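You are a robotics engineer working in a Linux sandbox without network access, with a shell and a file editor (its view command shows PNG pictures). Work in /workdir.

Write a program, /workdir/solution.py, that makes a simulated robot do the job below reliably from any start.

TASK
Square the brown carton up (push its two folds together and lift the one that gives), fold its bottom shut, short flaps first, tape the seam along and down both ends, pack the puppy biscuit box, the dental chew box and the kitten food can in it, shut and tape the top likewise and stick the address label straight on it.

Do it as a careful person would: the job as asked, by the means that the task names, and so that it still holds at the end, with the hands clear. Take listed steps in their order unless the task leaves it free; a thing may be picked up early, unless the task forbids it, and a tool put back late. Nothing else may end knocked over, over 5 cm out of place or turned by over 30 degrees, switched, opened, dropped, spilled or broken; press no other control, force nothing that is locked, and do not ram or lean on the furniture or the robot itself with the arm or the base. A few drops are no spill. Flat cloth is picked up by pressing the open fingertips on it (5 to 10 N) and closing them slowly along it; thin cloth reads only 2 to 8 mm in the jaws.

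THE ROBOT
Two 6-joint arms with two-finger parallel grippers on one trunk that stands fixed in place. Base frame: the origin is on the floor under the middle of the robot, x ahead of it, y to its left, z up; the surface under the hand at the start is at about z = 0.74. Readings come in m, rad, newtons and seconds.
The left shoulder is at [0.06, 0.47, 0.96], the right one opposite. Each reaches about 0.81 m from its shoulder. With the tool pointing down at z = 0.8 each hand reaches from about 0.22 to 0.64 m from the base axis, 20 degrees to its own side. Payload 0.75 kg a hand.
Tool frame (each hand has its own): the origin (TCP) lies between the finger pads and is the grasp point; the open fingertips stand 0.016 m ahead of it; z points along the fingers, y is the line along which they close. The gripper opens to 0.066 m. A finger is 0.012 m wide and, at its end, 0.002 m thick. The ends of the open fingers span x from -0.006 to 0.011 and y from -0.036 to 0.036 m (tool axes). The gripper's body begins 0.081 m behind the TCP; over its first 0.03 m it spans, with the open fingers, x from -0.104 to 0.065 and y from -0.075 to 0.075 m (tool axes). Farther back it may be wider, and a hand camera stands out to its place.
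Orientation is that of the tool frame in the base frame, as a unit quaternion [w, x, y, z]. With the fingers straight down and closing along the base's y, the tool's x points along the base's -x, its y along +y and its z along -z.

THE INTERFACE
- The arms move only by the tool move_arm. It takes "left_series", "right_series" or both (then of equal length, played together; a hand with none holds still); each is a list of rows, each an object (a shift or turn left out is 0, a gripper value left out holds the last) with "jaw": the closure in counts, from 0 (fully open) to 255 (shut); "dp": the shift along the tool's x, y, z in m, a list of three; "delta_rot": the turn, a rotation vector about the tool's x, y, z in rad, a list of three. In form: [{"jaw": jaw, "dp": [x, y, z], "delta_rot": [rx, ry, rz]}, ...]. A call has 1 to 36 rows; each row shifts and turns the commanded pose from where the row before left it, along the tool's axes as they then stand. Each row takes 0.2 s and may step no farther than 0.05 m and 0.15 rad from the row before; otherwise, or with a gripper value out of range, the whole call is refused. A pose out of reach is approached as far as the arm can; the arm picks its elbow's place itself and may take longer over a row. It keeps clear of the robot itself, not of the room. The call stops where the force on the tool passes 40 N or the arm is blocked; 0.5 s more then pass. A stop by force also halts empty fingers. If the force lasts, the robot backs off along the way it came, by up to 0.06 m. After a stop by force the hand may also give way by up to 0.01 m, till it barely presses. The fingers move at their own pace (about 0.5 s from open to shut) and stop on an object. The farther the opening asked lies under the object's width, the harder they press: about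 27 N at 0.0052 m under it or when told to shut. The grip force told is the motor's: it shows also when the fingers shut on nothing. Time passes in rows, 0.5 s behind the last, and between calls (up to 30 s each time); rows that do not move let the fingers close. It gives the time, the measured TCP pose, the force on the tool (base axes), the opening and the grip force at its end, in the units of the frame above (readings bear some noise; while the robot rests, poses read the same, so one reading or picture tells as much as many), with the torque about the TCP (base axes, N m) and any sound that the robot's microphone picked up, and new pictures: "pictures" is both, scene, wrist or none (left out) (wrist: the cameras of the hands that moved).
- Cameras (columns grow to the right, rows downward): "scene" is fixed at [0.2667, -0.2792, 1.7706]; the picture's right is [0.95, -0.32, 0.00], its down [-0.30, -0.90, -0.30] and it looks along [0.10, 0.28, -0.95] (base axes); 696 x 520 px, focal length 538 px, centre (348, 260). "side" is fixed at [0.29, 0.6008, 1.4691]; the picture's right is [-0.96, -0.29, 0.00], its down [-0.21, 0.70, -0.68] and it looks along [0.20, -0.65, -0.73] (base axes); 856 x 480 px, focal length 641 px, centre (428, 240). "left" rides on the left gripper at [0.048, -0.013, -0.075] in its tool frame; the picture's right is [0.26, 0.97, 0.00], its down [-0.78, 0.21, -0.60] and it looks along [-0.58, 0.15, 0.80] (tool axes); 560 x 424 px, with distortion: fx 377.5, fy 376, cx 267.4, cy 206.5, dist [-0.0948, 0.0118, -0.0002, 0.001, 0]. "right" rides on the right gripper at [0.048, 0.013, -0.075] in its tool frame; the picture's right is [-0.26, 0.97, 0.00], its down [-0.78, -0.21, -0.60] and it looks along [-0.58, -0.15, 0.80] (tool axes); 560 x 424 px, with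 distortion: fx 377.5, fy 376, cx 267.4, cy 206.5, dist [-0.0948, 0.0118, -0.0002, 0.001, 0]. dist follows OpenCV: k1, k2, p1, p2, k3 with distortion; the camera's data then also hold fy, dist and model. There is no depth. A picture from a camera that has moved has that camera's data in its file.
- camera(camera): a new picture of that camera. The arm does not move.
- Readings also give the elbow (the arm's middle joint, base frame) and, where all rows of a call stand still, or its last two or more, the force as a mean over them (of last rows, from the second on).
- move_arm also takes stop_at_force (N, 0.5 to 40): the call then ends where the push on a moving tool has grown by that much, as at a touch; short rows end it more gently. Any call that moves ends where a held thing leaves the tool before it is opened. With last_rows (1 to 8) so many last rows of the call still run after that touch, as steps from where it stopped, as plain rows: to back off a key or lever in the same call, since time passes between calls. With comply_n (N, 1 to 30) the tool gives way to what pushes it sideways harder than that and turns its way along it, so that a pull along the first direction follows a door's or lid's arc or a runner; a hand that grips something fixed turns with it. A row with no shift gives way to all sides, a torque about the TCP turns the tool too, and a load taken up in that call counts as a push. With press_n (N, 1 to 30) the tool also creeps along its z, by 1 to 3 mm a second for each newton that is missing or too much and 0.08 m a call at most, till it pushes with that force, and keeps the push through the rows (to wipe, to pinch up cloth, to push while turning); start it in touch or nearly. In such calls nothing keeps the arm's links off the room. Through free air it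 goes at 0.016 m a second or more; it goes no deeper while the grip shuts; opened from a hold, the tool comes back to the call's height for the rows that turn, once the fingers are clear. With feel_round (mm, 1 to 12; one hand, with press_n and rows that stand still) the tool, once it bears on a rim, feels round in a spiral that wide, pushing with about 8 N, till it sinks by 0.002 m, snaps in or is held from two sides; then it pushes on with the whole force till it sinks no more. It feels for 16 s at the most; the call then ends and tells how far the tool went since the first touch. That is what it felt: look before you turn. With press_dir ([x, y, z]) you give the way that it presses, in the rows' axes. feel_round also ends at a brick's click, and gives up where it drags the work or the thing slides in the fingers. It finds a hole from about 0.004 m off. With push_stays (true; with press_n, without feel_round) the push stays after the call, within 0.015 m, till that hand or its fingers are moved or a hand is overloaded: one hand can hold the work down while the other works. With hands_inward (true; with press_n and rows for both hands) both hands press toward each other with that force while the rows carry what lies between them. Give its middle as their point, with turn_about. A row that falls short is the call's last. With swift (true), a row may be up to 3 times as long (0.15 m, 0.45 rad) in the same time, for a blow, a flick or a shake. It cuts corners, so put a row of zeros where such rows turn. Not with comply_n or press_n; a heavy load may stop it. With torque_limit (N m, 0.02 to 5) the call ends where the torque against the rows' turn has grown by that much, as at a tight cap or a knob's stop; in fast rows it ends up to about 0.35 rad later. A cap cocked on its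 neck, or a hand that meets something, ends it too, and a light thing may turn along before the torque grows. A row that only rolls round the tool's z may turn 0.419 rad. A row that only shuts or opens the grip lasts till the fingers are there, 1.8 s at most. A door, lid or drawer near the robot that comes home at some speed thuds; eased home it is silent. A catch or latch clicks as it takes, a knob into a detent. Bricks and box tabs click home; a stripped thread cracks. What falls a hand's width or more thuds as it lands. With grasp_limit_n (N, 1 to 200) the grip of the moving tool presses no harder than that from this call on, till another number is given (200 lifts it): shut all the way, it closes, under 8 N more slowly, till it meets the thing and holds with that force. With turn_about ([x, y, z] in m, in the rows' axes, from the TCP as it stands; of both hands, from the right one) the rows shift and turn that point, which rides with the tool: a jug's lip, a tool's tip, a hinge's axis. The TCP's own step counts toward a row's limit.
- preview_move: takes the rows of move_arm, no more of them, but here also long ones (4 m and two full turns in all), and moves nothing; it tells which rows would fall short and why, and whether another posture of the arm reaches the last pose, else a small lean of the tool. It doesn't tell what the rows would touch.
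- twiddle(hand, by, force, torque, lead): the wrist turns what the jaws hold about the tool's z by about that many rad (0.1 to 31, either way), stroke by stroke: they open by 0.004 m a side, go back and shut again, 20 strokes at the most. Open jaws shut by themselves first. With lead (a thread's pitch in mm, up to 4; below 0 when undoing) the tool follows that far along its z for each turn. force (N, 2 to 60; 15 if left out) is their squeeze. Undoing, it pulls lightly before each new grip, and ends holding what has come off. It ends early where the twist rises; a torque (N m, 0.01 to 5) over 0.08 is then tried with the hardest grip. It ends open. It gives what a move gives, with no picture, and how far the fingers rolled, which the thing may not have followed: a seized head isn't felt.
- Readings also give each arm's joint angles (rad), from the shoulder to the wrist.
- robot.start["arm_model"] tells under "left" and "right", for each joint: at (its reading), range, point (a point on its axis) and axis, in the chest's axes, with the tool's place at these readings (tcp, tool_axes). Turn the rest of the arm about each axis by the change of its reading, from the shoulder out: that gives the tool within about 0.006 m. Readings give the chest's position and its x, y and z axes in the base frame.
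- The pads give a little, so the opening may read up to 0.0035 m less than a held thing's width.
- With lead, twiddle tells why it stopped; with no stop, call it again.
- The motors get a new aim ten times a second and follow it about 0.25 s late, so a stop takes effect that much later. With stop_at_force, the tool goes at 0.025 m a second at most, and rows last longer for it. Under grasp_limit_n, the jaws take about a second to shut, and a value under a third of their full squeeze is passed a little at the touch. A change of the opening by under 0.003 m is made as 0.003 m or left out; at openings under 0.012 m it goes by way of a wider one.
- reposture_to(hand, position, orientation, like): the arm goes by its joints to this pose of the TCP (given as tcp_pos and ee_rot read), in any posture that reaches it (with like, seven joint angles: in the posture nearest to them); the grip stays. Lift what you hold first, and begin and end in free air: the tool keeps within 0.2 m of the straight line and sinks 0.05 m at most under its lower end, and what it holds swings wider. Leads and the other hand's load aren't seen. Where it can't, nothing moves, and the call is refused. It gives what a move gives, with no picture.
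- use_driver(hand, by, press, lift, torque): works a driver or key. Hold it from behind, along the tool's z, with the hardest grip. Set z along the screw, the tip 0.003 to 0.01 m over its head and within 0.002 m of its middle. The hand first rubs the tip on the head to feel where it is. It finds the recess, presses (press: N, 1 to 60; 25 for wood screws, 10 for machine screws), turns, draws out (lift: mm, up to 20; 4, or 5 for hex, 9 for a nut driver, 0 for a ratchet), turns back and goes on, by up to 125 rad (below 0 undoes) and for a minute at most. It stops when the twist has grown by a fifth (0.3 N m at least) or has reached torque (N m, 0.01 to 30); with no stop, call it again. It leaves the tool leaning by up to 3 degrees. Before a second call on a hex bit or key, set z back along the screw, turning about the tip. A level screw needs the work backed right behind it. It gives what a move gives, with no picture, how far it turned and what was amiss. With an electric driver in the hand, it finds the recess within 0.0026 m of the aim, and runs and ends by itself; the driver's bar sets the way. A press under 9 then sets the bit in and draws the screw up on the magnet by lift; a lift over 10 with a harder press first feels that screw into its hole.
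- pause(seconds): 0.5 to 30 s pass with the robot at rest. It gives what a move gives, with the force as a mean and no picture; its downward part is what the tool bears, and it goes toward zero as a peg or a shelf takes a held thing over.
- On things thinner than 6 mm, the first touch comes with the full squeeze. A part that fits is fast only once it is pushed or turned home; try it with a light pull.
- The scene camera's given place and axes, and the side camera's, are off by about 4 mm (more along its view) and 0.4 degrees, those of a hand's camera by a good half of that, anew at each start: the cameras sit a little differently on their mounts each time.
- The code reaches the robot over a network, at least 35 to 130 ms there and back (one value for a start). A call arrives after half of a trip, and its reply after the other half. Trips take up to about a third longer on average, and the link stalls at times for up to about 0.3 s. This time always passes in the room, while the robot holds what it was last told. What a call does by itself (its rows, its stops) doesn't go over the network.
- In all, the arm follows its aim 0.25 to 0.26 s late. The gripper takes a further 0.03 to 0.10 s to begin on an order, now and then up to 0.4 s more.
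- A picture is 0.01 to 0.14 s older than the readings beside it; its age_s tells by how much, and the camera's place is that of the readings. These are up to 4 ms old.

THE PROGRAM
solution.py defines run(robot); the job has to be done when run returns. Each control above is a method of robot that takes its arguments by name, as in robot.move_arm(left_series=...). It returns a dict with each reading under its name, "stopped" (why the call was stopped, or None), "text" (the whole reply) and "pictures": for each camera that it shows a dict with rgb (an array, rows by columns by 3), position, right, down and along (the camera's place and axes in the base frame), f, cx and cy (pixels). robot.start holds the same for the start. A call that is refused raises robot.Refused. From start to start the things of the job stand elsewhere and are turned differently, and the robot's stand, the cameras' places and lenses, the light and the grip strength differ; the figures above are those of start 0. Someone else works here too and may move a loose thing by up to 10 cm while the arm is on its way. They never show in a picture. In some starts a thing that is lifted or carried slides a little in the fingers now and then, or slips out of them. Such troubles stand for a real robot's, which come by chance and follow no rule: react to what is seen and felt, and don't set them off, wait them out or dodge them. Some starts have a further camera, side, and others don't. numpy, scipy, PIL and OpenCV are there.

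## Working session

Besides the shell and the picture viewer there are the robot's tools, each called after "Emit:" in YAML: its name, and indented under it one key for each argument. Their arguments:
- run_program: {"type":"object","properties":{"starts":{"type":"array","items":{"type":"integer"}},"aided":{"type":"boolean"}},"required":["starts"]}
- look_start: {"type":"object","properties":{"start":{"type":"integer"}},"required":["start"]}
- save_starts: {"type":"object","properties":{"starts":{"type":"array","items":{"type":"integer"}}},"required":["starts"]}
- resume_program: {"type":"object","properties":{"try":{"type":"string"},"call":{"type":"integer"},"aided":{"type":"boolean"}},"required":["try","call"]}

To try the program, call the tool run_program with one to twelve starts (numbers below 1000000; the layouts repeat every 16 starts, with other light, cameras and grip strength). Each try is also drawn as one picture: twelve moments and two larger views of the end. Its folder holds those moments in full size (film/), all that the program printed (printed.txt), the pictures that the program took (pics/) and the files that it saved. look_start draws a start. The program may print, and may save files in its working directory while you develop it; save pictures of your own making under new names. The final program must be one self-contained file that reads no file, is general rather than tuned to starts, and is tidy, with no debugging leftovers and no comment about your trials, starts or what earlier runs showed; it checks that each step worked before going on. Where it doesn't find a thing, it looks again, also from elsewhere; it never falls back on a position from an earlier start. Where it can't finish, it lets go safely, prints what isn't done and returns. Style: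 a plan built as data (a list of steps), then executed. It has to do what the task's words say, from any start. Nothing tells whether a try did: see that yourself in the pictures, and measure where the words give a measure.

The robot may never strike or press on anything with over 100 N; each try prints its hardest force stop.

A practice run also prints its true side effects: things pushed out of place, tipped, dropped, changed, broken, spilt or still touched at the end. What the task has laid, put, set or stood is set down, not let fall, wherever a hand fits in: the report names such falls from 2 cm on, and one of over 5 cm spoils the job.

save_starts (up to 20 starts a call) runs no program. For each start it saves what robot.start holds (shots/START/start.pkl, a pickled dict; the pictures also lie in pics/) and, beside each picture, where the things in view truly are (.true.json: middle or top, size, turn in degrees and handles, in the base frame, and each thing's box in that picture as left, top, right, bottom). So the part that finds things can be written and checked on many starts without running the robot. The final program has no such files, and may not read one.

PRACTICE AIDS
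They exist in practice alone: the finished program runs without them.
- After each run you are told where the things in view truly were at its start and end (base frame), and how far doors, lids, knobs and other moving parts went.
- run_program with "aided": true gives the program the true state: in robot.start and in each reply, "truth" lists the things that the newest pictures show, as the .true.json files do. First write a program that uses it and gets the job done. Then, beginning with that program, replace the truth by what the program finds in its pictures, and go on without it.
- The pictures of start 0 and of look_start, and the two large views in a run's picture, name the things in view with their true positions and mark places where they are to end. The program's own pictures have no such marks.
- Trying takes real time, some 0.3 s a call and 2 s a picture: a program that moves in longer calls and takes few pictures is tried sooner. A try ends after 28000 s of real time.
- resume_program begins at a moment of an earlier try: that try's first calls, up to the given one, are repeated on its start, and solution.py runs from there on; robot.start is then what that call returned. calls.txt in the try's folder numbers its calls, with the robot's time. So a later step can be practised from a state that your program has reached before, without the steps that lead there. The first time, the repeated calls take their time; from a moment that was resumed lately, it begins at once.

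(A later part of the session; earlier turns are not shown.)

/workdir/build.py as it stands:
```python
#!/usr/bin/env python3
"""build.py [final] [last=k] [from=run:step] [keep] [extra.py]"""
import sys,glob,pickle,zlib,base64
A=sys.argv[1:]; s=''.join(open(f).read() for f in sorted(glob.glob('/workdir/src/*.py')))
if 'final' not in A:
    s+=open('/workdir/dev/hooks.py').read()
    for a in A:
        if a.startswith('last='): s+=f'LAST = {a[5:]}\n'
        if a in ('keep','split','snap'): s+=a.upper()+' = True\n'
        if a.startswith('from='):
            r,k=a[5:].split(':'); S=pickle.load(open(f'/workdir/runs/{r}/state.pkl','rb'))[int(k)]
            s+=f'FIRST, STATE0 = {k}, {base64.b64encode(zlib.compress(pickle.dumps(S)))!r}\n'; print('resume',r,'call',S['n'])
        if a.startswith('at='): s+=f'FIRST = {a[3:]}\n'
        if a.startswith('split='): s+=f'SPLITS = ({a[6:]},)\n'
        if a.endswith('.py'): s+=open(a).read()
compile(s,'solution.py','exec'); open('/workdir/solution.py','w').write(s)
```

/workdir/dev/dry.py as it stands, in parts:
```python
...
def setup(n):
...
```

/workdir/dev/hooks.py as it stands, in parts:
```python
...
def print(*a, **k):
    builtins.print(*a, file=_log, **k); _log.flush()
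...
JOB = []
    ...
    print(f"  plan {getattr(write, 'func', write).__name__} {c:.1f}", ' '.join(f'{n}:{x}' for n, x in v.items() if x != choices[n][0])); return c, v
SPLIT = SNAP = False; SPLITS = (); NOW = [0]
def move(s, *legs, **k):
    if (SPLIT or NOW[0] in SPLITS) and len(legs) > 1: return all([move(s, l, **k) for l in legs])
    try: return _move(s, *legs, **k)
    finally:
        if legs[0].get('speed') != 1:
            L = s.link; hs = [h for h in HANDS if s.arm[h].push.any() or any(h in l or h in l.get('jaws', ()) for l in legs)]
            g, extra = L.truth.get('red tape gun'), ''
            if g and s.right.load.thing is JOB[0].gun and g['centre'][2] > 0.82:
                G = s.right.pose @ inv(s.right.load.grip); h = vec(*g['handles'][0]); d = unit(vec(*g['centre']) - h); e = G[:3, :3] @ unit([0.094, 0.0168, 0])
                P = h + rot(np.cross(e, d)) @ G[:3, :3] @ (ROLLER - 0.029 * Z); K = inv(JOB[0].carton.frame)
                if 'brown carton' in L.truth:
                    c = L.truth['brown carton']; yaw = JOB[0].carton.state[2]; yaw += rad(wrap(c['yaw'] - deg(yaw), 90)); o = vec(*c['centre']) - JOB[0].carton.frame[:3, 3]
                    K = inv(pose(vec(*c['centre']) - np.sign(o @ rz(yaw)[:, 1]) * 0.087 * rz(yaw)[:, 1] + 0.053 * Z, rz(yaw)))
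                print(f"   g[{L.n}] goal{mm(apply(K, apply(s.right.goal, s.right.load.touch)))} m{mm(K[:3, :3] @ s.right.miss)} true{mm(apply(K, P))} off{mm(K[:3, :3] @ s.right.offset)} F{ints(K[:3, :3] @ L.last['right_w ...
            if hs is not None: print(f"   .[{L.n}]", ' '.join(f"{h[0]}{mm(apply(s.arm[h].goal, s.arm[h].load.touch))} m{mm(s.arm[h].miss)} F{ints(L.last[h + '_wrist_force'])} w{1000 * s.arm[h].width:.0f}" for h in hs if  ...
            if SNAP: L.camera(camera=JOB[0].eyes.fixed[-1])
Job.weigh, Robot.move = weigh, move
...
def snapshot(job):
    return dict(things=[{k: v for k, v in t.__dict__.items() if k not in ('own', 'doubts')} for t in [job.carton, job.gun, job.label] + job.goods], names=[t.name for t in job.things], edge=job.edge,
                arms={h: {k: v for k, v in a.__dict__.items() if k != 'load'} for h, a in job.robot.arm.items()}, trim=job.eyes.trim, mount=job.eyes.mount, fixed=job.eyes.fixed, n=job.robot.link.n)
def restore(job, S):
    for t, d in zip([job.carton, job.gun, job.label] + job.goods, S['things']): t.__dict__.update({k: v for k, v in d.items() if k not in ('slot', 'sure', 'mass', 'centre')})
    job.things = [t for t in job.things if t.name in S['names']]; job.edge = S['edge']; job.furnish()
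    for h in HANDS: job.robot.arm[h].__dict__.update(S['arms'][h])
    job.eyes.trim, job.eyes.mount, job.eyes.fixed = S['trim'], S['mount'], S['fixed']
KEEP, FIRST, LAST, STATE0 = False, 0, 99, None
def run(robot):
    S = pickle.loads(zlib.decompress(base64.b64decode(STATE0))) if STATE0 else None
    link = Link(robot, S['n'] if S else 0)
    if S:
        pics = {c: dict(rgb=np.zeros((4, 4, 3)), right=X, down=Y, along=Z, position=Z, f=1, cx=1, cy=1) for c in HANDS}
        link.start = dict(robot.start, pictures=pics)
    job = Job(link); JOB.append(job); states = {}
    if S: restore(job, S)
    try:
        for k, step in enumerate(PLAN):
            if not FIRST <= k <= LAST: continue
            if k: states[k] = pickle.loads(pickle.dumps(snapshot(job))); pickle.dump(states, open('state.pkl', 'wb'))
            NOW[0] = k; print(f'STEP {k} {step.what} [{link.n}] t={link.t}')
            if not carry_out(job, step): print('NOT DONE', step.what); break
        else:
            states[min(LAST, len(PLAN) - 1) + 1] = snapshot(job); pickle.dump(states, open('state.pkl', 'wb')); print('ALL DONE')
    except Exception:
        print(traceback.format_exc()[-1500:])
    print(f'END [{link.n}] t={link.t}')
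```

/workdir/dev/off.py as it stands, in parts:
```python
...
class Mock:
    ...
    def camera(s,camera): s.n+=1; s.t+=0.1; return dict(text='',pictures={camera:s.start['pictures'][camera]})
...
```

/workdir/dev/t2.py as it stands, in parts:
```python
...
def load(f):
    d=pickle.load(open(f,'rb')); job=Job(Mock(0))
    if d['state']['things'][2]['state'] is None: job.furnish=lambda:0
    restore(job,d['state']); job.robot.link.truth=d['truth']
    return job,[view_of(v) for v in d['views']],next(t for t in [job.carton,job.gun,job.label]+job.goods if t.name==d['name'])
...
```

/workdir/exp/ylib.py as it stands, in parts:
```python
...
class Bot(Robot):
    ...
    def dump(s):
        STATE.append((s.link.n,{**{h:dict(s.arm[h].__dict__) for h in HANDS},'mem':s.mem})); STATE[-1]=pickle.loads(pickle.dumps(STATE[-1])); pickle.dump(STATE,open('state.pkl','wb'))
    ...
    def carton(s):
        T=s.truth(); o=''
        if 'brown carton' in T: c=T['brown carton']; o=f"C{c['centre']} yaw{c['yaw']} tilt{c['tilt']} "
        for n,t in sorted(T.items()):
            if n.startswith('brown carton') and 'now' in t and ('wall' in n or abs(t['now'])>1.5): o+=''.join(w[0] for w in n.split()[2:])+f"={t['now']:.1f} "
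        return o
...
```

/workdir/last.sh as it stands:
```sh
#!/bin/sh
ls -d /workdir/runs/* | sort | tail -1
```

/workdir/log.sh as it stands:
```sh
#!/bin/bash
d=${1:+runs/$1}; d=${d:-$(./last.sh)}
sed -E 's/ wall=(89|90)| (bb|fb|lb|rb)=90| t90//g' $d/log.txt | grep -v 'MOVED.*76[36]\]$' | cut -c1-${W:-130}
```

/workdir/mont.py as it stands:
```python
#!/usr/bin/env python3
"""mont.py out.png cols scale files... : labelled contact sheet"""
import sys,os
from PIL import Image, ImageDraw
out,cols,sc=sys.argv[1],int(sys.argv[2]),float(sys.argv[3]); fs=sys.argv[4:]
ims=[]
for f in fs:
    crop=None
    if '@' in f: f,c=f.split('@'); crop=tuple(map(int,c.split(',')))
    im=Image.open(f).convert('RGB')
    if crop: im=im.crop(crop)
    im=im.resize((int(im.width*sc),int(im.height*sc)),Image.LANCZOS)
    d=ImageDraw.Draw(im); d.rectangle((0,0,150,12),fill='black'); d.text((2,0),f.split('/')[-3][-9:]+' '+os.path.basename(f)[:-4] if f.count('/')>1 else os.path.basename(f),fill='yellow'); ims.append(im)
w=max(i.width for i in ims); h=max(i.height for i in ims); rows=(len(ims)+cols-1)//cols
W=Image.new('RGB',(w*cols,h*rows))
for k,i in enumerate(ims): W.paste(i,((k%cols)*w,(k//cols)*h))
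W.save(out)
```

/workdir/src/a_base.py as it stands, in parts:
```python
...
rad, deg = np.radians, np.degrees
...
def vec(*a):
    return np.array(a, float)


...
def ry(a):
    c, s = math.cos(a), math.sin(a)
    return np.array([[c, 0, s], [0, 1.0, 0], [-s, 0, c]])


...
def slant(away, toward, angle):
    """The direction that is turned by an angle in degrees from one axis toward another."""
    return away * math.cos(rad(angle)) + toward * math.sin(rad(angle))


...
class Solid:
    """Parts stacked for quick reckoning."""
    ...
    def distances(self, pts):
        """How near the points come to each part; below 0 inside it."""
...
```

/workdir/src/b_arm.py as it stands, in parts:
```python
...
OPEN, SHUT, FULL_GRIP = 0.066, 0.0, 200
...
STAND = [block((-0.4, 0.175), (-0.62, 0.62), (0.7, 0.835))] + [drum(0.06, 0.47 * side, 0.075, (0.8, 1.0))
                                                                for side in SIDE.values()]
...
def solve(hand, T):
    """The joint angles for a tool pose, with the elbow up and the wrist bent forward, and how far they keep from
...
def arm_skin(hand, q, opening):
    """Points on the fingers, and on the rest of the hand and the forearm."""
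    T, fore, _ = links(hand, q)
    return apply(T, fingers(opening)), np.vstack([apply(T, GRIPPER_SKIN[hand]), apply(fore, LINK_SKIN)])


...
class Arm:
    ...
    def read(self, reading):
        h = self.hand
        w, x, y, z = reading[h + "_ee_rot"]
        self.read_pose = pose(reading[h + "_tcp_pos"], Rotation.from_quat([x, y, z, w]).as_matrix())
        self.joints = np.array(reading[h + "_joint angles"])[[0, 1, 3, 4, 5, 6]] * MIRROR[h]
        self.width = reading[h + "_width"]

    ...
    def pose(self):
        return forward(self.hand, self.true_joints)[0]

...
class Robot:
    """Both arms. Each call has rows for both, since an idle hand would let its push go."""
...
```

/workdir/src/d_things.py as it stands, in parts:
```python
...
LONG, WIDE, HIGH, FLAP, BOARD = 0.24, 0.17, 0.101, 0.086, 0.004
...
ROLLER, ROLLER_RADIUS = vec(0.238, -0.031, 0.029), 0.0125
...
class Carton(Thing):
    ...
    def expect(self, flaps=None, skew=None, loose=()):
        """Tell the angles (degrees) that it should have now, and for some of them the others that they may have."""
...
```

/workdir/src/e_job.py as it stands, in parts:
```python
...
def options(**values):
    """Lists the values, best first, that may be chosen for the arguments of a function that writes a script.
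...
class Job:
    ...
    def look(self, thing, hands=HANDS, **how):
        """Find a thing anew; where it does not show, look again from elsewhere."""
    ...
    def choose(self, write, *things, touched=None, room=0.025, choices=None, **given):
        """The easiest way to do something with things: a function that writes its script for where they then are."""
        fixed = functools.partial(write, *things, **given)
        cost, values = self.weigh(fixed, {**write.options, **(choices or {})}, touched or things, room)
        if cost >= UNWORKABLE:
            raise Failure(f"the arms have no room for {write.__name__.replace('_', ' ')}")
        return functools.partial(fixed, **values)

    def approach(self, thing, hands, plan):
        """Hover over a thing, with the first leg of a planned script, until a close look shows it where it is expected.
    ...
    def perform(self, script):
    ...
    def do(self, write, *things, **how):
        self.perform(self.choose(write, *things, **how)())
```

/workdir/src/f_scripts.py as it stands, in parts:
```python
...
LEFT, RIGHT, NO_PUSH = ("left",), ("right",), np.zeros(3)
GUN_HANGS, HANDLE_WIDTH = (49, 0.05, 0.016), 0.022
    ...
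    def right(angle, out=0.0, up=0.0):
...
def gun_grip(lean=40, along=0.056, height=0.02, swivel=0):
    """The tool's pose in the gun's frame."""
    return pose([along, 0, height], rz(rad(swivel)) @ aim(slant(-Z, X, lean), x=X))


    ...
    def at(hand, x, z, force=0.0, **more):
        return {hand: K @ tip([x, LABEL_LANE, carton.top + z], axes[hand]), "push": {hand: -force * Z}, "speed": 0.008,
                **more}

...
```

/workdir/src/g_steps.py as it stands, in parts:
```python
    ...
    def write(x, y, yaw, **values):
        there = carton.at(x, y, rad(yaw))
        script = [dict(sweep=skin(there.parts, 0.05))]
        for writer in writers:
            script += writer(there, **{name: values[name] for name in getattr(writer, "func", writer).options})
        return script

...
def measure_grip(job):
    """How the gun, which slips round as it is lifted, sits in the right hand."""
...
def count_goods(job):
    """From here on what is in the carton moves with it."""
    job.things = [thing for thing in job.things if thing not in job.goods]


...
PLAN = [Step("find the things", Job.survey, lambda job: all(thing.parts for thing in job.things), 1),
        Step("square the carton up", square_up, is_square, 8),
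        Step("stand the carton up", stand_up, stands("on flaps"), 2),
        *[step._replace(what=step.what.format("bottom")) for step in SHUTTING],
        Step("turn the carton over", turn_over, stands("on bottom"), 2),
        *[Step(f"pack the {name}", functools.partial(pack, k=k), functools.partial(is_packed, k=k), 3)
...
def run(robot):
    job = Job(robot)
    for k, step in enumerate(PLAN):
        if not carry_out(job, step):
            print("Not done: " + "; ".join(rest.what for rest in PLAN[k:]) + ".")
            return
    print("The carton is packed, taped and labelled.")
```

View /workdir/v/a.png

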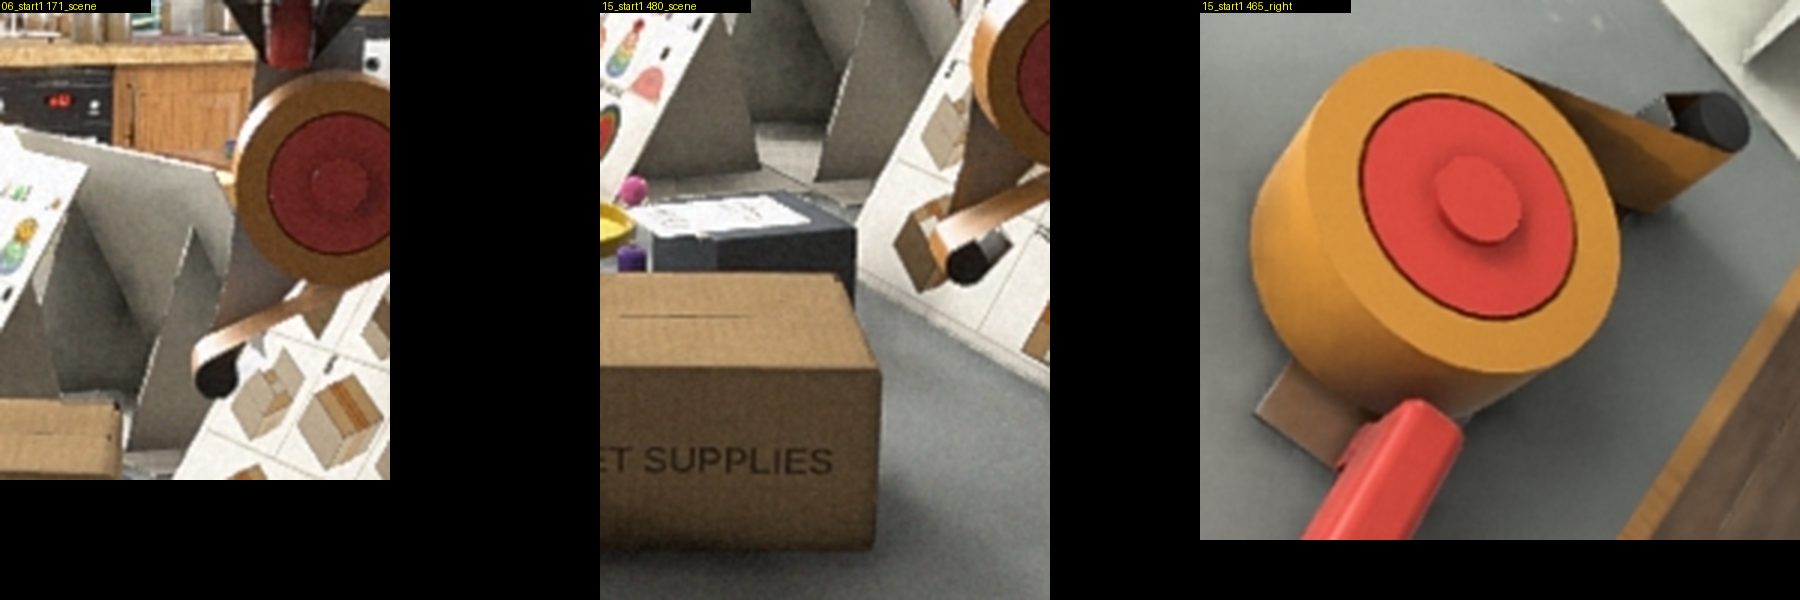

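```bash
cd /workdir && for r in 070_start0 071_start0 079_start0; do echo == $r; cut -c1-170 runs/$r/log.txt | tail -22; done; for r in 101_start7 102_start7; do echo == $r; ./log.sh $r | grep -E '^   g' | cut -c1-120 | tail -16; done
```

```text
== 070_start0
      l tip[ 0.321 -0.092  0.929] e[ 1.  4. -3.] r[ 0.7 -0.1  0.2] F[0.6 0.7 9. ] w0.066
      r tip[ 0.389 -0.159  0.937] e[-2. -1.  6.] r[ 0.4 -0.3  0.2] F[-0.3 -0.1 19. ] w0.0
[214] 0.192 t=521.9 C[0.365, -0.218, 0.876] yaw-23.0 tilt90 bbf=90.3 btf=-1.7 bw=90.1 fbf=90.3 ftf=2.9 lbf=90.0 lw=89.9 rbf=90.0 
      l tip[ 0.321 -0.092  0.928] e[ 2.  4. -4.] r[ 0.8 -0.2  0.2] F[ 0.8 -2.2 22.2] w0.066
      r tip[ 0.389 -0.159  0.937] e[-2. -1.  6.] r[ 0.4 -0.3  0.2] F[-0.8 -0.7 18.1] w0.0
[215] right off t=523.3 C[0.365, -0.218, 0.876] yaw-23.0 tilt90 bbf=90.3 btf=-1.7 bw=90.1 fbf=90.3 ftf=2.9 lbf=90.0 lw=89.9 rbf=90.0 
      l tip[ 0.321 -0.092  0.928] e[ 2.  4. -4.] r[ 0.8 -0.3  0.2] F[ 1.3 -0.1 24.6] w0.066
      r tip[ 0.391 -0.17   0.965] e[-1. -2.  3.] r[ 0.1 -0.1 -0.1] F[ 0.4 -0.1 -2.4] w0.0
[225] wait t=541.1 C[0.365, -0.218, 0.876] yaw-23.0 tilt90 bbf=90.3 btf=-1.6 bw=90.1 fbf=90.3 ftf=2.8 lbf=90.0 lw=89.9 rbf=90.0 
[226] lift t=544.3 C[0.365, -0.218, 0.876] yaw-23.0 tilt90 bbf=90.3 btf=-1.6 bw=90.1 fbf=90.3 ftf=2.8 lbf=90.0 lw=89.9 rbf=90.0 
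      l tip[ 0.321 -0.092  0.929] e[ 2.  4. -3.] r[ 0.7 -0.4  0.2] F[ 1.8 -1.  24.6] w0.066
      r tip[ 0.444 -0.519  0.91 ] e[ 2. -3.  5.] r[ 0.2 -0.8  0. ] F[ 0.7  0.3 -7.1] w0.0218
[227] wait t=545.9 C[0.365, -0.218, 0.876] yaw-23.0 tilt90 bbf=90.3 btf=-1.6 bw=90.1 fbf=90.3 ftf=2.8 lbf=90.0 lw=89.9 rbf=90.0 
[228] turn t=553.8 C[0.365, -0.218, 0.876] yaw-23.0 tilt90 bbf=90.3 btf=-1.6 bw=90.1 fbf=90.3 ftf=2.8 lbf=90.0 lw=89.9 rbf=90.0 
      l tip[ 0.321 -0.092  0.93 ] e[ 2.  4. -2.] r[ 0.7 -0.5  0.2] F[ 1.3 -0.4 24.3] w0.066
      r tip[ 0.53  -0.358  1.002] e[-1. -2.  4.] r[-0.3 -0.5  0.5] F[ 5.3 -0.7 -5.5] w0.0218
[229] wait t=555.4 C[0.365, -0.218, 0.876] yaw-23.0 tilt90 bbf=90.3 btf=-1.6 bw=90.1 fbf=90.3 ftf=2.8 lbf=90.0 lw=89.9 rbf=90.0 
{'centre': [0.547, -0.371, 0.959], 'yaw': 90.0, 'tilt': 109, 'foot_top_z': [0.805, 1.114], 'handles': [[0.529, -0.401, 1.048]]}
[[-0.012  1.    -0.004  0.53 ]
 [ 0.262  0.007  0.965 -0.373]
 [ 0.965  0.011 -0.262  1.007]
 [ 0.     0.     0.     1.   ]]
== 071_start0
[237] up t=567.1 C[0.365, -0.218, 0.876] yaw-23.0 tilt90 bbf=90.3 btf=-1.6 bw=90.1 fbf=90.3 ftf=2.8 lbf=90.0 lw=89.9 rbf=90.0 
      l tip[ 0.321 -0.092  0.93 ] e[ 2.  4. -2.] r[ 0.7 -0.5  0.2] F[ 1.9 -0.7 23.5] w0.066
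      r tip[ 0.575 -0.177  1.114] e[-11.  11.  13.] r[1.2 0.5 1.1] F[-6.1 -1.4 -5.8] w0.0218
        {'centre': [0.579, -0.207, 1.073], 'yaw': 152.0, 'tilt': 91, 'foot_top_z': [0.912, 1.233], 'handles': [[0.574, -0.206, 1.168]]} [0.1, -0.03, -0.02]
[239] corner t=569.1 C[0.365, -0.218, 0.876] yaw-23.0 tilt90 bbf=90.3 btf=-1.6 bw=90.1 fbf=90.3 ftf=2.8 lbf=90.0 lw=89.9 rbf=90.0 
      l tip[ 0.321 -0.092  0.93 ] e[ 2.  4. -2.] r[ 0.7 -0.5  0.2] F[ 1.1  0.1 23.7] w0.066
      r tip[ 0.564 -0.177  1.115] e[-8.  6. -1.] r[0.1 1.3 1. ] F[ 6.7  1.2 -3.1] w0.0218
        {'centre': [0.57, -0.207, 1.076], 'yaw': 159.0, 'tilt': 90, 'foot_top_z': [0.919, 1.233], 'handles': [[0.559, -0.203, 1.171]]} [0.08, 0.14, 0.04]
[240] top t=571.1 C[0.365, -0.218, 0.876] yaw-23.0 tilt90 bbf=90.3 btf=-1.6 bw=90.1 fbf=90.3 ftf=2.8 lbf=90.0 lw=89.9 rbf=90.0 
      l tip[ 0.321 -0.092  0.93 ] e[ 2.  4. -2.] r[ 0.7 -0.5  0.2] F[ 1.3 -0.1 24.5] w0.066
      r tip[ 0.55  -0.179  1.114] e[ 0. -5. -8.] r[-1.1  0.4  0.3] F[ 6.2  0.8 -1.8] w0.0218
        {'centre': [0.559, -0.211, 1.076], 'yaw': -45.0, 'tilt': 89, 'foot_top_z': [0.921, 1.232], 'handles': [[0.541, -0.203, 1.169]]} [0.11, 0.06, 0.03]
   TXT 241 heard: rip
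[241] along t=575.0 C[0.365, -0.218, 0.876] yaw-23.0 tilt90 bbf=90.3 btf=-1.6 bw=90.1 fbf=90.3 ftf=2.8 lbf=90.1 lw=89.9 rbf=90.1 
      l tip[ 0.321 -0.092  0.93 ] e[ 2.  4. -2.] r[ 0.7 -0.5  0.2] F[ 2.  -0.9 23.1] w0.066
      r tip[ 0.494 -0.158  1.122] e[ 0. -9. -0.] r[-0.9 -0.6 -0.1] F[3.1 0.7 0.5] w0.0221
        {'centre': [0.502, -0.192, 1.084], 'yaw': -82.0, 'tilt': 86, 'foot_top_z': [0.927, 1.242], 'handles': [[0.485, -0.179, 1.177]]} [0.08, 0.02, -0.06]
   TXT 243 heard: snap
[243] along t=580.7 C[0.365, -0.218, 0.876] yaw-22.0 tilt90 bbf=90.3 btf=-1.6 bw=90.1 fbf=90.3 ftf=2.8 lbf=90.1 lw=89.9 rbf=90.1 
      l tip[ 0.321 -0.092  0.93 ] e[ 2.  4. -2.] r[ 0.7 -0.5  0.2] F[ 2.5  0.  24.4] w0.066
      r tip[ 0.401 -0.116  1.121] e[-0. -6. -2.] r[-0.6 -0.4  0.2] F[3.2 0.6 3.9] w0.0218
        {'centre': [0.408, -0.151, 1.083], 'yaw': -101.0, 'tilt': 85, 'foot_top_z': [0.927, 1.24], 'handles': [[0.394, -0.136, 1.176]]} [0.02, 0.16, 0.04]
== 079_start0
[294] x-0.200 z0.124 l20 f0 e[ 8.  4. -3.] off[ 8.  2. -6.] F[ 1. -4. -5.] slip w-4.4 v0.3
[295] x-0.210 z0.128 l20 f0 e[ 7.  5. -2.] off[ 8.  2. -6.] F[ 0. -3. -4.] slip w-3.6 v0.2
   TXT 296 heard: snap
[296] x-0.220 z0.132 l20 f0 e[ 7.  4. -3.] off[ 8.  2. -6.] F[ 2. -3. -5.] slip w-4.6 v-0.2
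== 101_start7
== 102_start7
   g[198] goal[-13,-4,12] m[-3,2,1] true[-1,3,10] off[-1,4,0] F[0,2,4] w22 lm[0,0,3] 
   g[200] goal[-13,-4,12] m[-3,1,1] true[-2,0,10] off[-1,4,0] F[1,1,3] w22 lm[-2,1,-2] 
   g[201] goal[-13,1,12] m[-3,0,0] true[-3,3,11] off[-1,4,0] F[1,0,4] w22 lm[-4,-3,6] 
   g[202] goal[-12,0,12] m[-3,0,1] true[-4,2,10] off[-1,4,0] F[1,2,4] w22 lm[-4,-4,6] 
   g[203] goal[-52,-7,13] m[-1,0,1] true[-43,-5,10] off[-1,4,0] F[1,0,1] w22 lm[-1,4,6] rip
   g[204] goal[-93,-9,12] m[-1,5,-1] true[-80,-3,11] off[0,4,1] F[2,-1,1] w22 lm[-1,4,6] rip
   g[205] goal[-128,-10,12] m[-6,-1,-7] true[-127,-8,1] off[0,0,-1] F[1,-2,-5] w22 lm[-1,4,6] rip
   g[206] goal[-145,-10,8] m[0,0,-2] true[-137,-7,4] off[0,0,-1] F[3,-3,-5] w22 lm[0,5,6] 
   g[207] goal[-146,-10,-12] m[-4,1,-2] true[-142,-5,-17] off[0,0,-1] F[2,-3,-4] w22 lm[0,5,6] 
   g[208] goal[-134,-11,-26] m[-2,0,0] true[-130,-10,-30] off[0,0,-1] F[-5,1,-3] w22 lm[0,5,6] rip
   g[209] goal[-134,-11,-43] m[-2,-1,1] true[-130,-11,-47] off[-2,1,-1] F[-5,1,-3] w22 lm[0,5,6] rip
   g[210] goal[-134,-11,-60] m[-2,-1,1] true[-130,-13,-65] off[-2,1,-1] F[-5,0,-3] w22 lm[0,5,6] 
   g[211] goal[-144,-11,-60] m[-5,0,-1] true[-142,-10,-65] off[-2,1,-2] F[2,-2,-3] w22 lm[-1,6,5] 
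   g[212] goal[-184,-11,-40] m[-5,3,4] true[-185,-7,-42] off[-2,1,-2] F[0,0,-6] w22 lm[-1,6,7] 
   g[213] goal[-239,-12,-25] m[-5,4,4] true[-244,-6,-27] off[-2,1,-2] F[-1,1,-7] w22 lm[-1,6,7] snap
   g[214] goal[-235,-18,35] m[-8,4,5] true[-239,-12,34] off[-2,1,-2] F[0,0,-6] w22 lm[5,5,8] 
```

```bash
cd /workdir && cat > dev/x5.py <<'E'
_taping = taping
@options(**_taping.options)
def taping(*a, **k):
    return _taping(*a, **k)
_move2 = Robot.move
def move3(s, *legs, **k):
    r = _move2(s, *legs, **k)
    if len(legs) == 1 and s.right.load.thing is JOB[0].gun and 'right' in legs[0] and legs[0].get('speed') == 0.005 and s.right.goal[2, 3] > 0.87: s.link.camera(camera='scene')
    return r
def move4(s, *legs, **k): return all([move3(s, l, **k) for l in legs]) if len(legs) > 1 and legs[0].get('speed') != 1 else move3(s, *legs, **k)
Robot.move = move4
PLAN[13] = PLAN[13]._replace(tries=1)
E
./build.py from=113_start1:13 last=13 dev/x5.py
```

```text
resume 113_start1 call 400
```

Emit:
resume_program:
  try: "113_start1"
  call: 400
  aided: true

```text
start 1: the program ran to its end; ended at 964 s after 95 calls; force stops 0; side effects: none; picture: runs/116_start1/film.png
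truly, at the start (base frame, m): brown carton middle [0.46, -0.113, 0.742], turned -90.0 degrees; puppy biscuit box middle [0.481, 0.086, 0.759], turned 70.0 degrees; brown carton inside top [0.415, -0.113, 0.828], turned -90.0 degrees; dental chew box middle [0.313, 0.223, 0.756], turned 93.0 degrees; kitten food can middle [0.317, 0.087, 0.759], turned 77.0 degrees; address label middle [0.575, 0.147, 0.815], turned -90.0 degrees; brown carton left bottom flap middle [0.37, -0.077, 0.749], turned to 0.0 degrees (shut 90.0, open 0.0); brown carton front bottom flap middle [0.366, -0.113, 0.742], turned to 0.0 degrees (shut 90.0, open 0.0); brown carton back bottom flap middle [0.366, -0.282, 0.752], turned to 0.0 degrees (shut 90.0, open 0.0); brown carton left wall middle [0.46, -0.077, 0.749], turned to 2.0 degrees (shut 90.0, open 0.0); orange ball middle [0.327, 0.301, 0.762], turned -90.0 degrees; brown carton right bottom flap middle [0.37, -0.318, 0.745], turned to -0.0 degrees (shut 90.0, open 0.0); brown carton back wall middle [0.46, -0.282, 0.752], turned to 178.0 degrees (shut 90.0, open 0.0); blue ball middle [0.389, 0.301, 0.762], turned -90.0 degrees; brown carton right wall middle [0.46, -0.318, 0.745], turned to 2.0 degrees (shut 90.0, open 0.0); brown carton left top flap middle [0.55, -0.077, 0.749], turned to 0.0 degrees (shut 90.0, open 0.0)
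truly, at the end (base frame, m): brown carton middle [0.363, -0.225, 0.792], turned 159.0 degrees; kitten food can middle [0.367, -0.083, 0.766], turned 55.0 degrees; address label middle [0.575, 0.147, 0.815], turned -90.0 degrees; brown carton right top flap middle [0.321, -0.115, 0.839], turned to 90.0 degrees (shut 90.0, open 0.0); brown carton right wall middle [0.28, -0.099, 0.792], turned to 89.4 degrees (shut 90.0, open 0.0); brown carton left top flap middle [0.467, -0.172, 0.839], turned to 90.0 degrees (shut 90.0, open 0.0); brown carton left wall middle [0.508, -0.187, 0.792], turned to 89.4 degrees (shut 90.0, open 0.0); brown carton back top flap middle [0.409, -0.102, 0.843], turned to 90.3 degrees (shut 90.0, open 0.0); brown carton front top flap middle [0.379, -0.184, 0.843], turned to 90.2 degrees (shut 90.0, open 0.0); red tape gun middle [0.48, -0.517, 0.769], turned 8.0 degrees; brown carton back wall middle [0.425, -0.062, 0.792], turned to 90.6 degrees (shut 90.0, open 0.0); spinner game leaflet middle [0.811, -0.414, 0.873], turned 90.0 degrees; brown carton back bottom flap middle [0.409, -0.102, 0.742], turned to 90.0 degrees (shut 90.0, open 0.0); brown carton front bottom flap middle [0.379, -0.184, 0.742], turned to 90.0 degrees (shut 90.0, open 0.0); orange ball middle [0.327, 0.301, 0.762], turned -90.0 degrees; blue ball middle [0.389, 0.301, 0.762], turned -90.0 degrees
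truly, parts that move: brown carton left bottom flap turns from 90 (shut) to 0 (open) degrees: 0 at the start, 0 to 89.7 on the way, 89.7 at the end; brown carton front bottom flap turns from 90 (shut) to 0 (open) degrees: 0 at the start, 0 to 90 on the way, 90 at the end; brown carton back bottom flap turns from 90 (shut) to 0 (open) degrees: 0 at the start, 0 to 90 on the way, 90 at the end; brown carton left wall turns from 90 (shut) to 0 (open) degrees: 2 at the start, 2 to 89.4 on the way, 89.4 at the end; brown carton right bottom flap turns from 90 (shut) to 0 (open) degrees: -0 at the start, -0 to 89.7 on the way, 89.7 at the end; brown carton back wall turns from 90 (shut) to 0 (open) degrees: 178 at the start, 90.6 to 178 on the way, 90.6 at the end; brown carton right wall turns from 90 (shut) to 0 (open) degrees: 2 at the start, 2 to 89.4 on the way, 89.4 at the end; brown carton left top flap turns from 90 (shut) to 0 (open) degrees: 0 at the start, 0 to 90 on the way, 90 at the end
```

```bash
cd /workdir && ./log.sh | sed -E 's/ (lt|rt|bt|ft)=90//g; s/ lm\[[^]]*\]//' | grep -E '^   g|grip|plan tap|DONE'; ls $(./last.sh)/pics/*scene.png | sed 's/.*\///;s/_scene.png//' | tr '\n' ' '
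```

```text
   g[425] goal[187,-341,3] m[5,-1,6] true[359,-295,10] off[-1,-1,1] F[1,-1,-6] w22 
  plan taping 0.4 last_lead:55 rise:0.09
  grip[431] [59,0,16] 51.4 err handle[5,0,-3] centre[4,4,-4]
  plan taping 0.4 last_lead:55 rise:0.09
   g[433] goal[148,6,-55] m[2,-2,-2] true[153,-1,-54] off[0,0,0] F[1,0,-3] w22 
   g[434] goal[136,6,-55] m[-4,2,6] true[139,2,-49] off[-1,2,1] F[7,3,-4] w22 rip
   g[436] goal[136,6,-28] m[-9,3,2] true[141,3,-26] off[-4,0,-2] F[5,1,-6] w22 
   g[438] goal[136,6,-4] m[-14,2,3] true[137,1,-3] off[-9,-2,-4] F[3,1,-5] w23 rip
   g[440] goal[136,6,12] m[-19,1,-1] true[122,1,12] off[-9,-2,-4] F[5,4,-3] w22 
   g[442] goal[131,6,26] m[-10,-2,-1] true[123,-2,27] off[-9,-2,-4] F[5,2,-3] w22 
   g[444] goal[102,5,20] m[-9,-3,-1] true[97,-4,22] off[-9,-2,-4] F[3,3,-5] w22 
   g[446] goal[90,5,12] m[-11,-7,-5] true[83,-7,10] off[-9,-2,-4] F[2,3,1] w22 rip
   g[448] goal[60,5,12] m[-9,-7,-4] true[56,-7,10] off[-9,-2,-4] F[2,2,1] w22 rip
   g[450] goal[25,5,12] m[-1,-2,-4] true[30,-5,10] off[-3,3,-4] F[2,2,2] w22 rip
   g[452] goal[-15,5,12] m[0,-1,-3] true[-10,-2,10] off[-2,4,-4] F[2,3,2] w22 rip
   g[454] goal[-13,3,12] m[-4,3,1] true[-12,0,13] off[-3,5,-3] F[1,-1,2] w22 
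   g[456] goal[-13,3,12] m[-5,3,1] true[-12,-1,13] off[-3,5,-3] F[1,0,-4] w22 
   g[457] goal[-14,4,12] m[-5,3,1] true[-13,1,14] off[-3,5,-3] F[0,0,-4] w22 
   g[458] goal[-15,5,12] m[-5,3,1] true[-16,0,13] off[-3,5,-3] F[0,-1,-3] w22 
   g[459] goal[-55,3,12] m[-2,-1,-3] true[-53,-4,11] off[-3,5,-3] F[2,2,1] w22 rip, rip
   g[461] goal[-95,1,12] m[4,1,-5] true[-80,-1,11] off[-1,5,-3] F[1,0,5] w22 rip, rip
   g[463] goal[-130,0,12] m[-8,0,-12] true[-135,-2,-1] off[-4,4,-5] F[1,-2,-5] w22 rip
   g[465] goal[-147,-1,8] m[-3,1,-5] true[-148,-1,2] off[-4,4,-5] F[2,-3,-4] w22 
   g[467] goal[-149,-1,-12] m[-6,2,-6] true[-151,-3,-20] off[-4,4,-5] F[2,-3,-3] w22 
   g[469] goal[-137,0,-26] m[4,0,-4] true[-133,-4,-36] off[-4,4,-5] F[-3,1,-2] w22 
   g[471] goal[-137,0,-43] m[10,-1,-2] true[-133,-4,-58] off[3,5,-2] F[-4,0,-2] w23 
   g[473] goal[-137,0,-60] m[15,2,0] true[-133,-2,-77] off[10,6,-1] F[-5,0,-2] w23 
   g[475] goal[-147,-1,-60] m[14,4,-1] true[-144,0,-78] off[14,5,-1] F[1,-2,-3] w23 
   g[477] goal[-187,-2,-10] m[13,7,3] true[-189,3,-14] off[14,5,-1] F[0,1,-6] w23 
   g[479] goal[-241,-4,35] m[14,6,5] true[-245,-1,35] off[14,5,-1] F[0,0,-6] w23 snap
   g[481] goal[-236,-2,95] m[16,6,4] true[-236,0,95] off[14,5,-1] F[0,1,-6] w23 
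NOT DONE tape the top
464 470 484 489 491 493 495 497 499 501 503 505 507 514 516 518 520 522 524 526 528 530 532 534 548 
```

```bash
cd /workdir && P=runs/116_start1/pics; c=@220,150,470,380; ./mont.py v/a.png 4 1.6 $P/491_scene.png$c $P/493_scene.png$c $P/495_scene.png$c $P/499_scene.png$c $P/518_scene.png$c $P/522_scene.png$c $P/524_scene.png$c $P/528_scene.png$c;  ./mont.py v/b.png 2 0.8 $P/546_left.png $P/547_right.png
```

```text
(no output)
```

View /workdir/v/a.png

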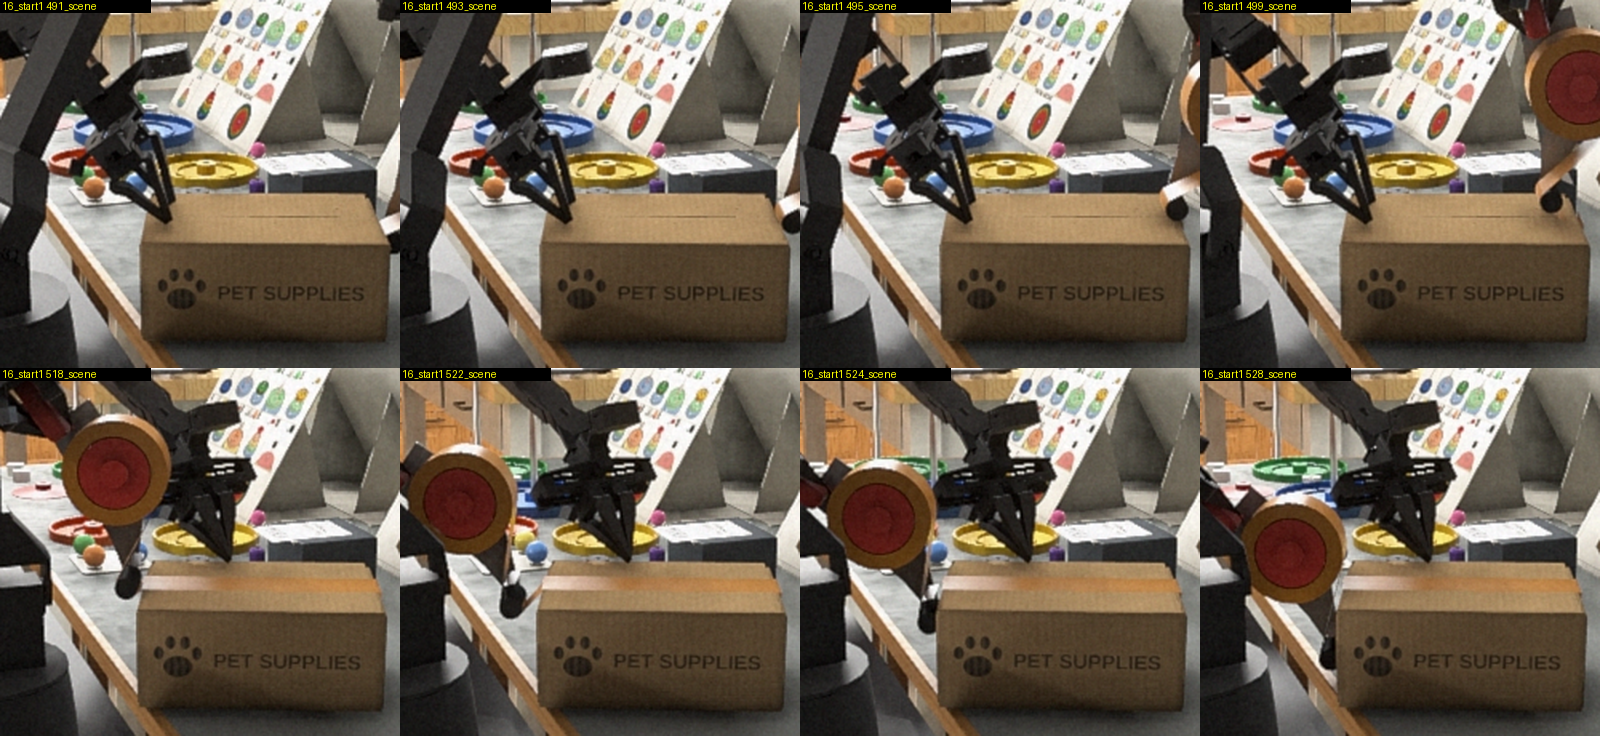

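View /workdir/v/b.png

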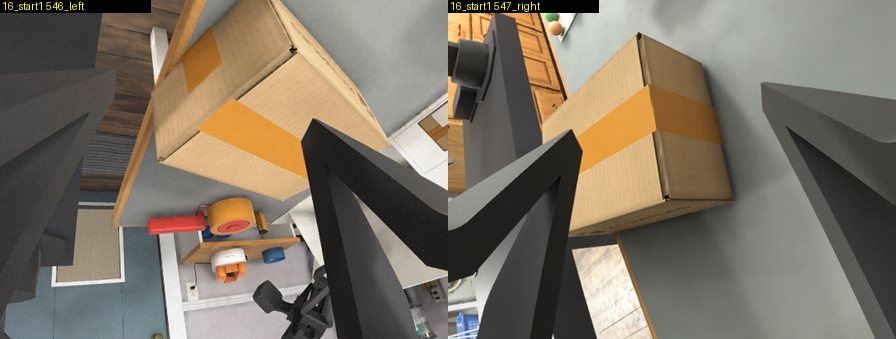

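```bash
cd /workdir && ./mont.py v/a.png 1 3.2 runs/115_start1/pics/515_side.png@40,0,360,330
```

```text
(no output)
```

View /workdir/v/a.png

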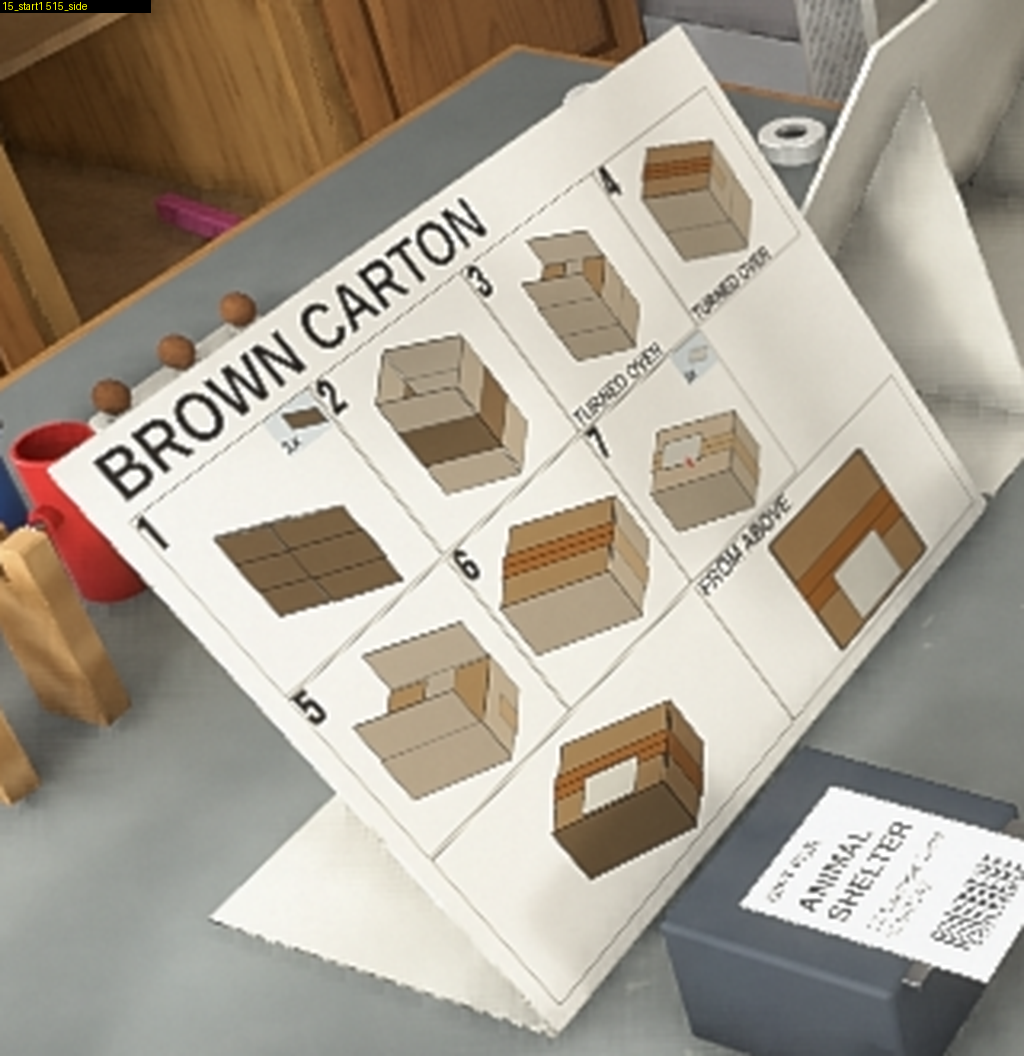

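```bash
cd /workdir && cat > dev/t6.py <<'E'
import sys; sys.argv=['x']; __name__='lib'
exec(open('/workdir/dev/dry.py').read())
S=pickle.load(open('/workdir/runs/113_start1/state.pkl','rb'))[13]
m,job=setup(1); job.carton.__dict__.update(S['things'][0]); count_goods(job); job.carton.expect(flaps=(90,)*4)
grip=gun_grip(*GUN_HANGS); stand=Solid(STAND)
for lead in (72,66):
  print('lead',lead)
  for yaw in (-10,-25,-40,-55,-70):
    o=[]
    for x in (0.38,0.42,0.46,0.5):
      best=None
      for y in (-0.3,-0.26,-0.22,-0.18,-0.14,-0.1,-0.06):
        c=job.carton.at(x,y,rad(yaw)); sc=taping(c,job.gun,grip,lead,-55,-1,0.09); sl=9; d=9
        for leg in sc:
            if 'right' in leg and np.ndim(leg['right'])==2:
                q,s=solve('right',leg['right']); sl=min(sl,s); d=min(d,stand.distances(np.vstack(arm_skin('right',q,0.02))).min())
        k=min(sl/0.2,d/0.025)
        if best is None or k>best[0]: best=(k,y,sl,d)
      o.append(f"x{x}: y{best[1]} slack{best[2]:.2f} d{best[3]*1000:.0f}")
    print(' ',yaw,' | '.join(o))
E
python3 dev/t6.py
```

```text
lead 72
  -10 x0.38: y-0.06 slack-0.13 d-21 | x0.42: y-0.3 slack0.29 d-21 | x0.46: y-0.3 slack-0.30 d-21 | x0.5: y-0.3 slack-0.67 d-21
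  -25 x0.38: y-0.26 slack0.44 d-21 | x0.42: y-0.22 slack0.42 d-21 | x0.46: y-0.22 slack0.34 d-21 | x0.5: y-0.26 slack-0.24 d-21
  -40 x0.38: y-0.22 slack0.44 d-21 | x0.42: y-0.3 slack0.42 d-21 | x0.46: y-0.18 slack0.37 d-21 | x0.5: y-0.3 slack0.42 d-15
  -55 x0.38: y-0.3 slack0.41 d-21 | x0.42: y-0.3 slack0.41 d-18 | x0.46: y-0.3 slack0.41 d3 | x0.5: y-0.3 slack0.39 d35
  -70 x0.38: y-0.3 slack0.14 d6 | x0.42: y-0.3 slack0.12 d35 | x0.46: y-0.3 slack0.08 d45 | x0.5: y-0.3 slack0.02 d55
lead 66
  -10 x0.38: y-0.3 slack0.37 d3 | x0.42: y-0.3 slack0.28 d3 | x0.46: y-0.3 slack-0.30 d3 | x0.5: y-0.3 slack-0.67 d3
  -25 x0.38: y-0.22 slack0.42 d3 | x0.42: y-0.3 slack0.43 d3 | x0.46: y-0.3 slack0.38 d3 | x0.5: y-0.26 slack-0.24 d3
  -40 x0.38: y-0.3 slack0.43 d3 | x0.42: y-0.26 slack0.42 d3 | x0.46: y-0.1 slack0.20 d3 | x0.5: y-0.1 slack0.20 d7
  -55 x0.38: y-0.3 slack0.47 d3 | x0.42: y-0.3 slack0.45 d3 | x0.46: y-0.3 slack0.45 d12 | x0.5: y-0.3 slack0.46 d47
  -70 x0.38: y-0.3 slack0.26 d13 | x0.42: y-0.3 slack0.24 d49 | x0.46: y-0.3 slack0.20 d75 | x0.5: y-0.3 slack0.15 d87
```

```bash
cd /workdir && python3 - <<'E'
import sys; sys.path.insert(0,'dev'); from ed import *
sub(H,"""            if SNAP: L.camera""","""            MARKS[f'c{L.n}'] = pickle.loads(pickle.dumps(snapshot(JOB[0])))
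            if SNAP: L.camera""")
sub(H,"SPLIT = SNAP = False;","MARKS = {}; SPLIT = SNAP = False;")
sub(H,"trim=job.eyes.trim,","loads={h: (a.load.thing and a.load.thing.name, {k: v for k, v in a.load.__dict__.items() if k != 'thing'}) for h, a in job.robot.arm.items()}, grip_limit=job.robot.grip_limit, trim=job.eyes.trim,")
sub(H,"    job.eyes.trim, job.eyes.mount,","""    for h, (name, d) in S.get('loads', {}).items():
        l = job.robot.arm[h].load; l.__dict__.update(d); l.thing = next((t for t in job.things if t.name == name), None)
    job.robot.grip_limit = S.get('grip_limit', FULL_GRIP)
    job.eyes.trim, job.eyes.mount,""")
sub(H,"""    try:
        for k, step in enumerate(PLAN):
            if not FIRST""","""    try:
        if 'experiment' in globals(): experiment(job)
        for k, step in enumerate(PLAN):
            if not FIRST""")
sub(H,"    print(f'END [{link.n}]","    pickle.dump({**states, **MARKS}, open('state.pkl', 'wb'))\n    print(f'END [{link.n}]")
s=open('build.py').read()
s=s.replace("S=pickle.load(open(f'/workdir/runs/{r}/state.pkl','rb'))[int(k)]","S=pickle.load(open(f'/workdir/runs/{r}/state.pkl','rb'))[k if k[0]=='c' else int(k)]; k=100 if k[0]=='c' else k")
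open('build.py','w').write(s)
E
cat > dev/x5.py <<'E'
def near_wall(job, trials):
    carton, gun, robot = job.carton, job.gun, job.robot
    grip = robot.right.load.grip
    K, end, top = carton.frame, LONG / 2 + BOARD, carton.top - 0.001
    def roller(x, z, lead, normal=90, force=0.0, out=0.0, **more):
        face, R = slant(X, Z, normal), ry(-rad(lead)) @ np.column_stack([-Z, X, -Y])
        centre = vec(x, 0, z) + (ROLLER_RADIUS + out) * face
        return dict(dict(right=K @ pose(centre - R @ ROLLER, R) @ grip, push=dict(right=-force * K[:3, :3] @ face), speed=0.005, turn=0.05), **more)
    job.perform([roller(-end - 0.006, top, 36, 90, 4), roller(-end, top, 48, 160, 1, out=0.012), roller(-end, top - 0.012, 56, 180, out=0.012)])
    for z, lead, f in trials:
        print('try', z, lead, f); job.perform([roller(-end, top - z, lead, 180, f)]); robot.link.camera(camera='side')
_taping = taping
@options(**_taping.options)
def taping(*a, **k):
    return _taping(*a, **k)[:19]
def experiment(job):
    carton, gun, robot = job.carton, job.gun, job.robot
    job.do(holding_shut, carton)
    carton.expect(flaps=(90, 90, 90, 90), skew=90)
    job.look(carton, RIGHT)
    job.perform(job.approach(gun, RIGHT, lambda: job.choose(taking_the_gun, gun))()[1:])
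    job.perform(job.choose(taping, carton, gun, grip=gun_grip(*GUN_HANGS))()[:1])
    grip, robot.heard = measure_grip(job), ""
    job.do(taping, carton, gun, grip=grip)
    print('MARK', robot.link.n)
    near_wall(job, [(0.014, 56, 2), (0.018, 56, 3.5), (0.022, 59, 3.5), (0.026, 62, 3.5), (0.03, 65, 3.5), (0.034, 68, 3.5), (0.038, 71, 3.5), (0.042, 68, 3.5), (0.046, 65, 3.5), (0.05, 62, 3.5)])
E
./build.py from=113_start1:13 at=100 dev/x5.py
```

```text
resume 113_start1 call 400
```

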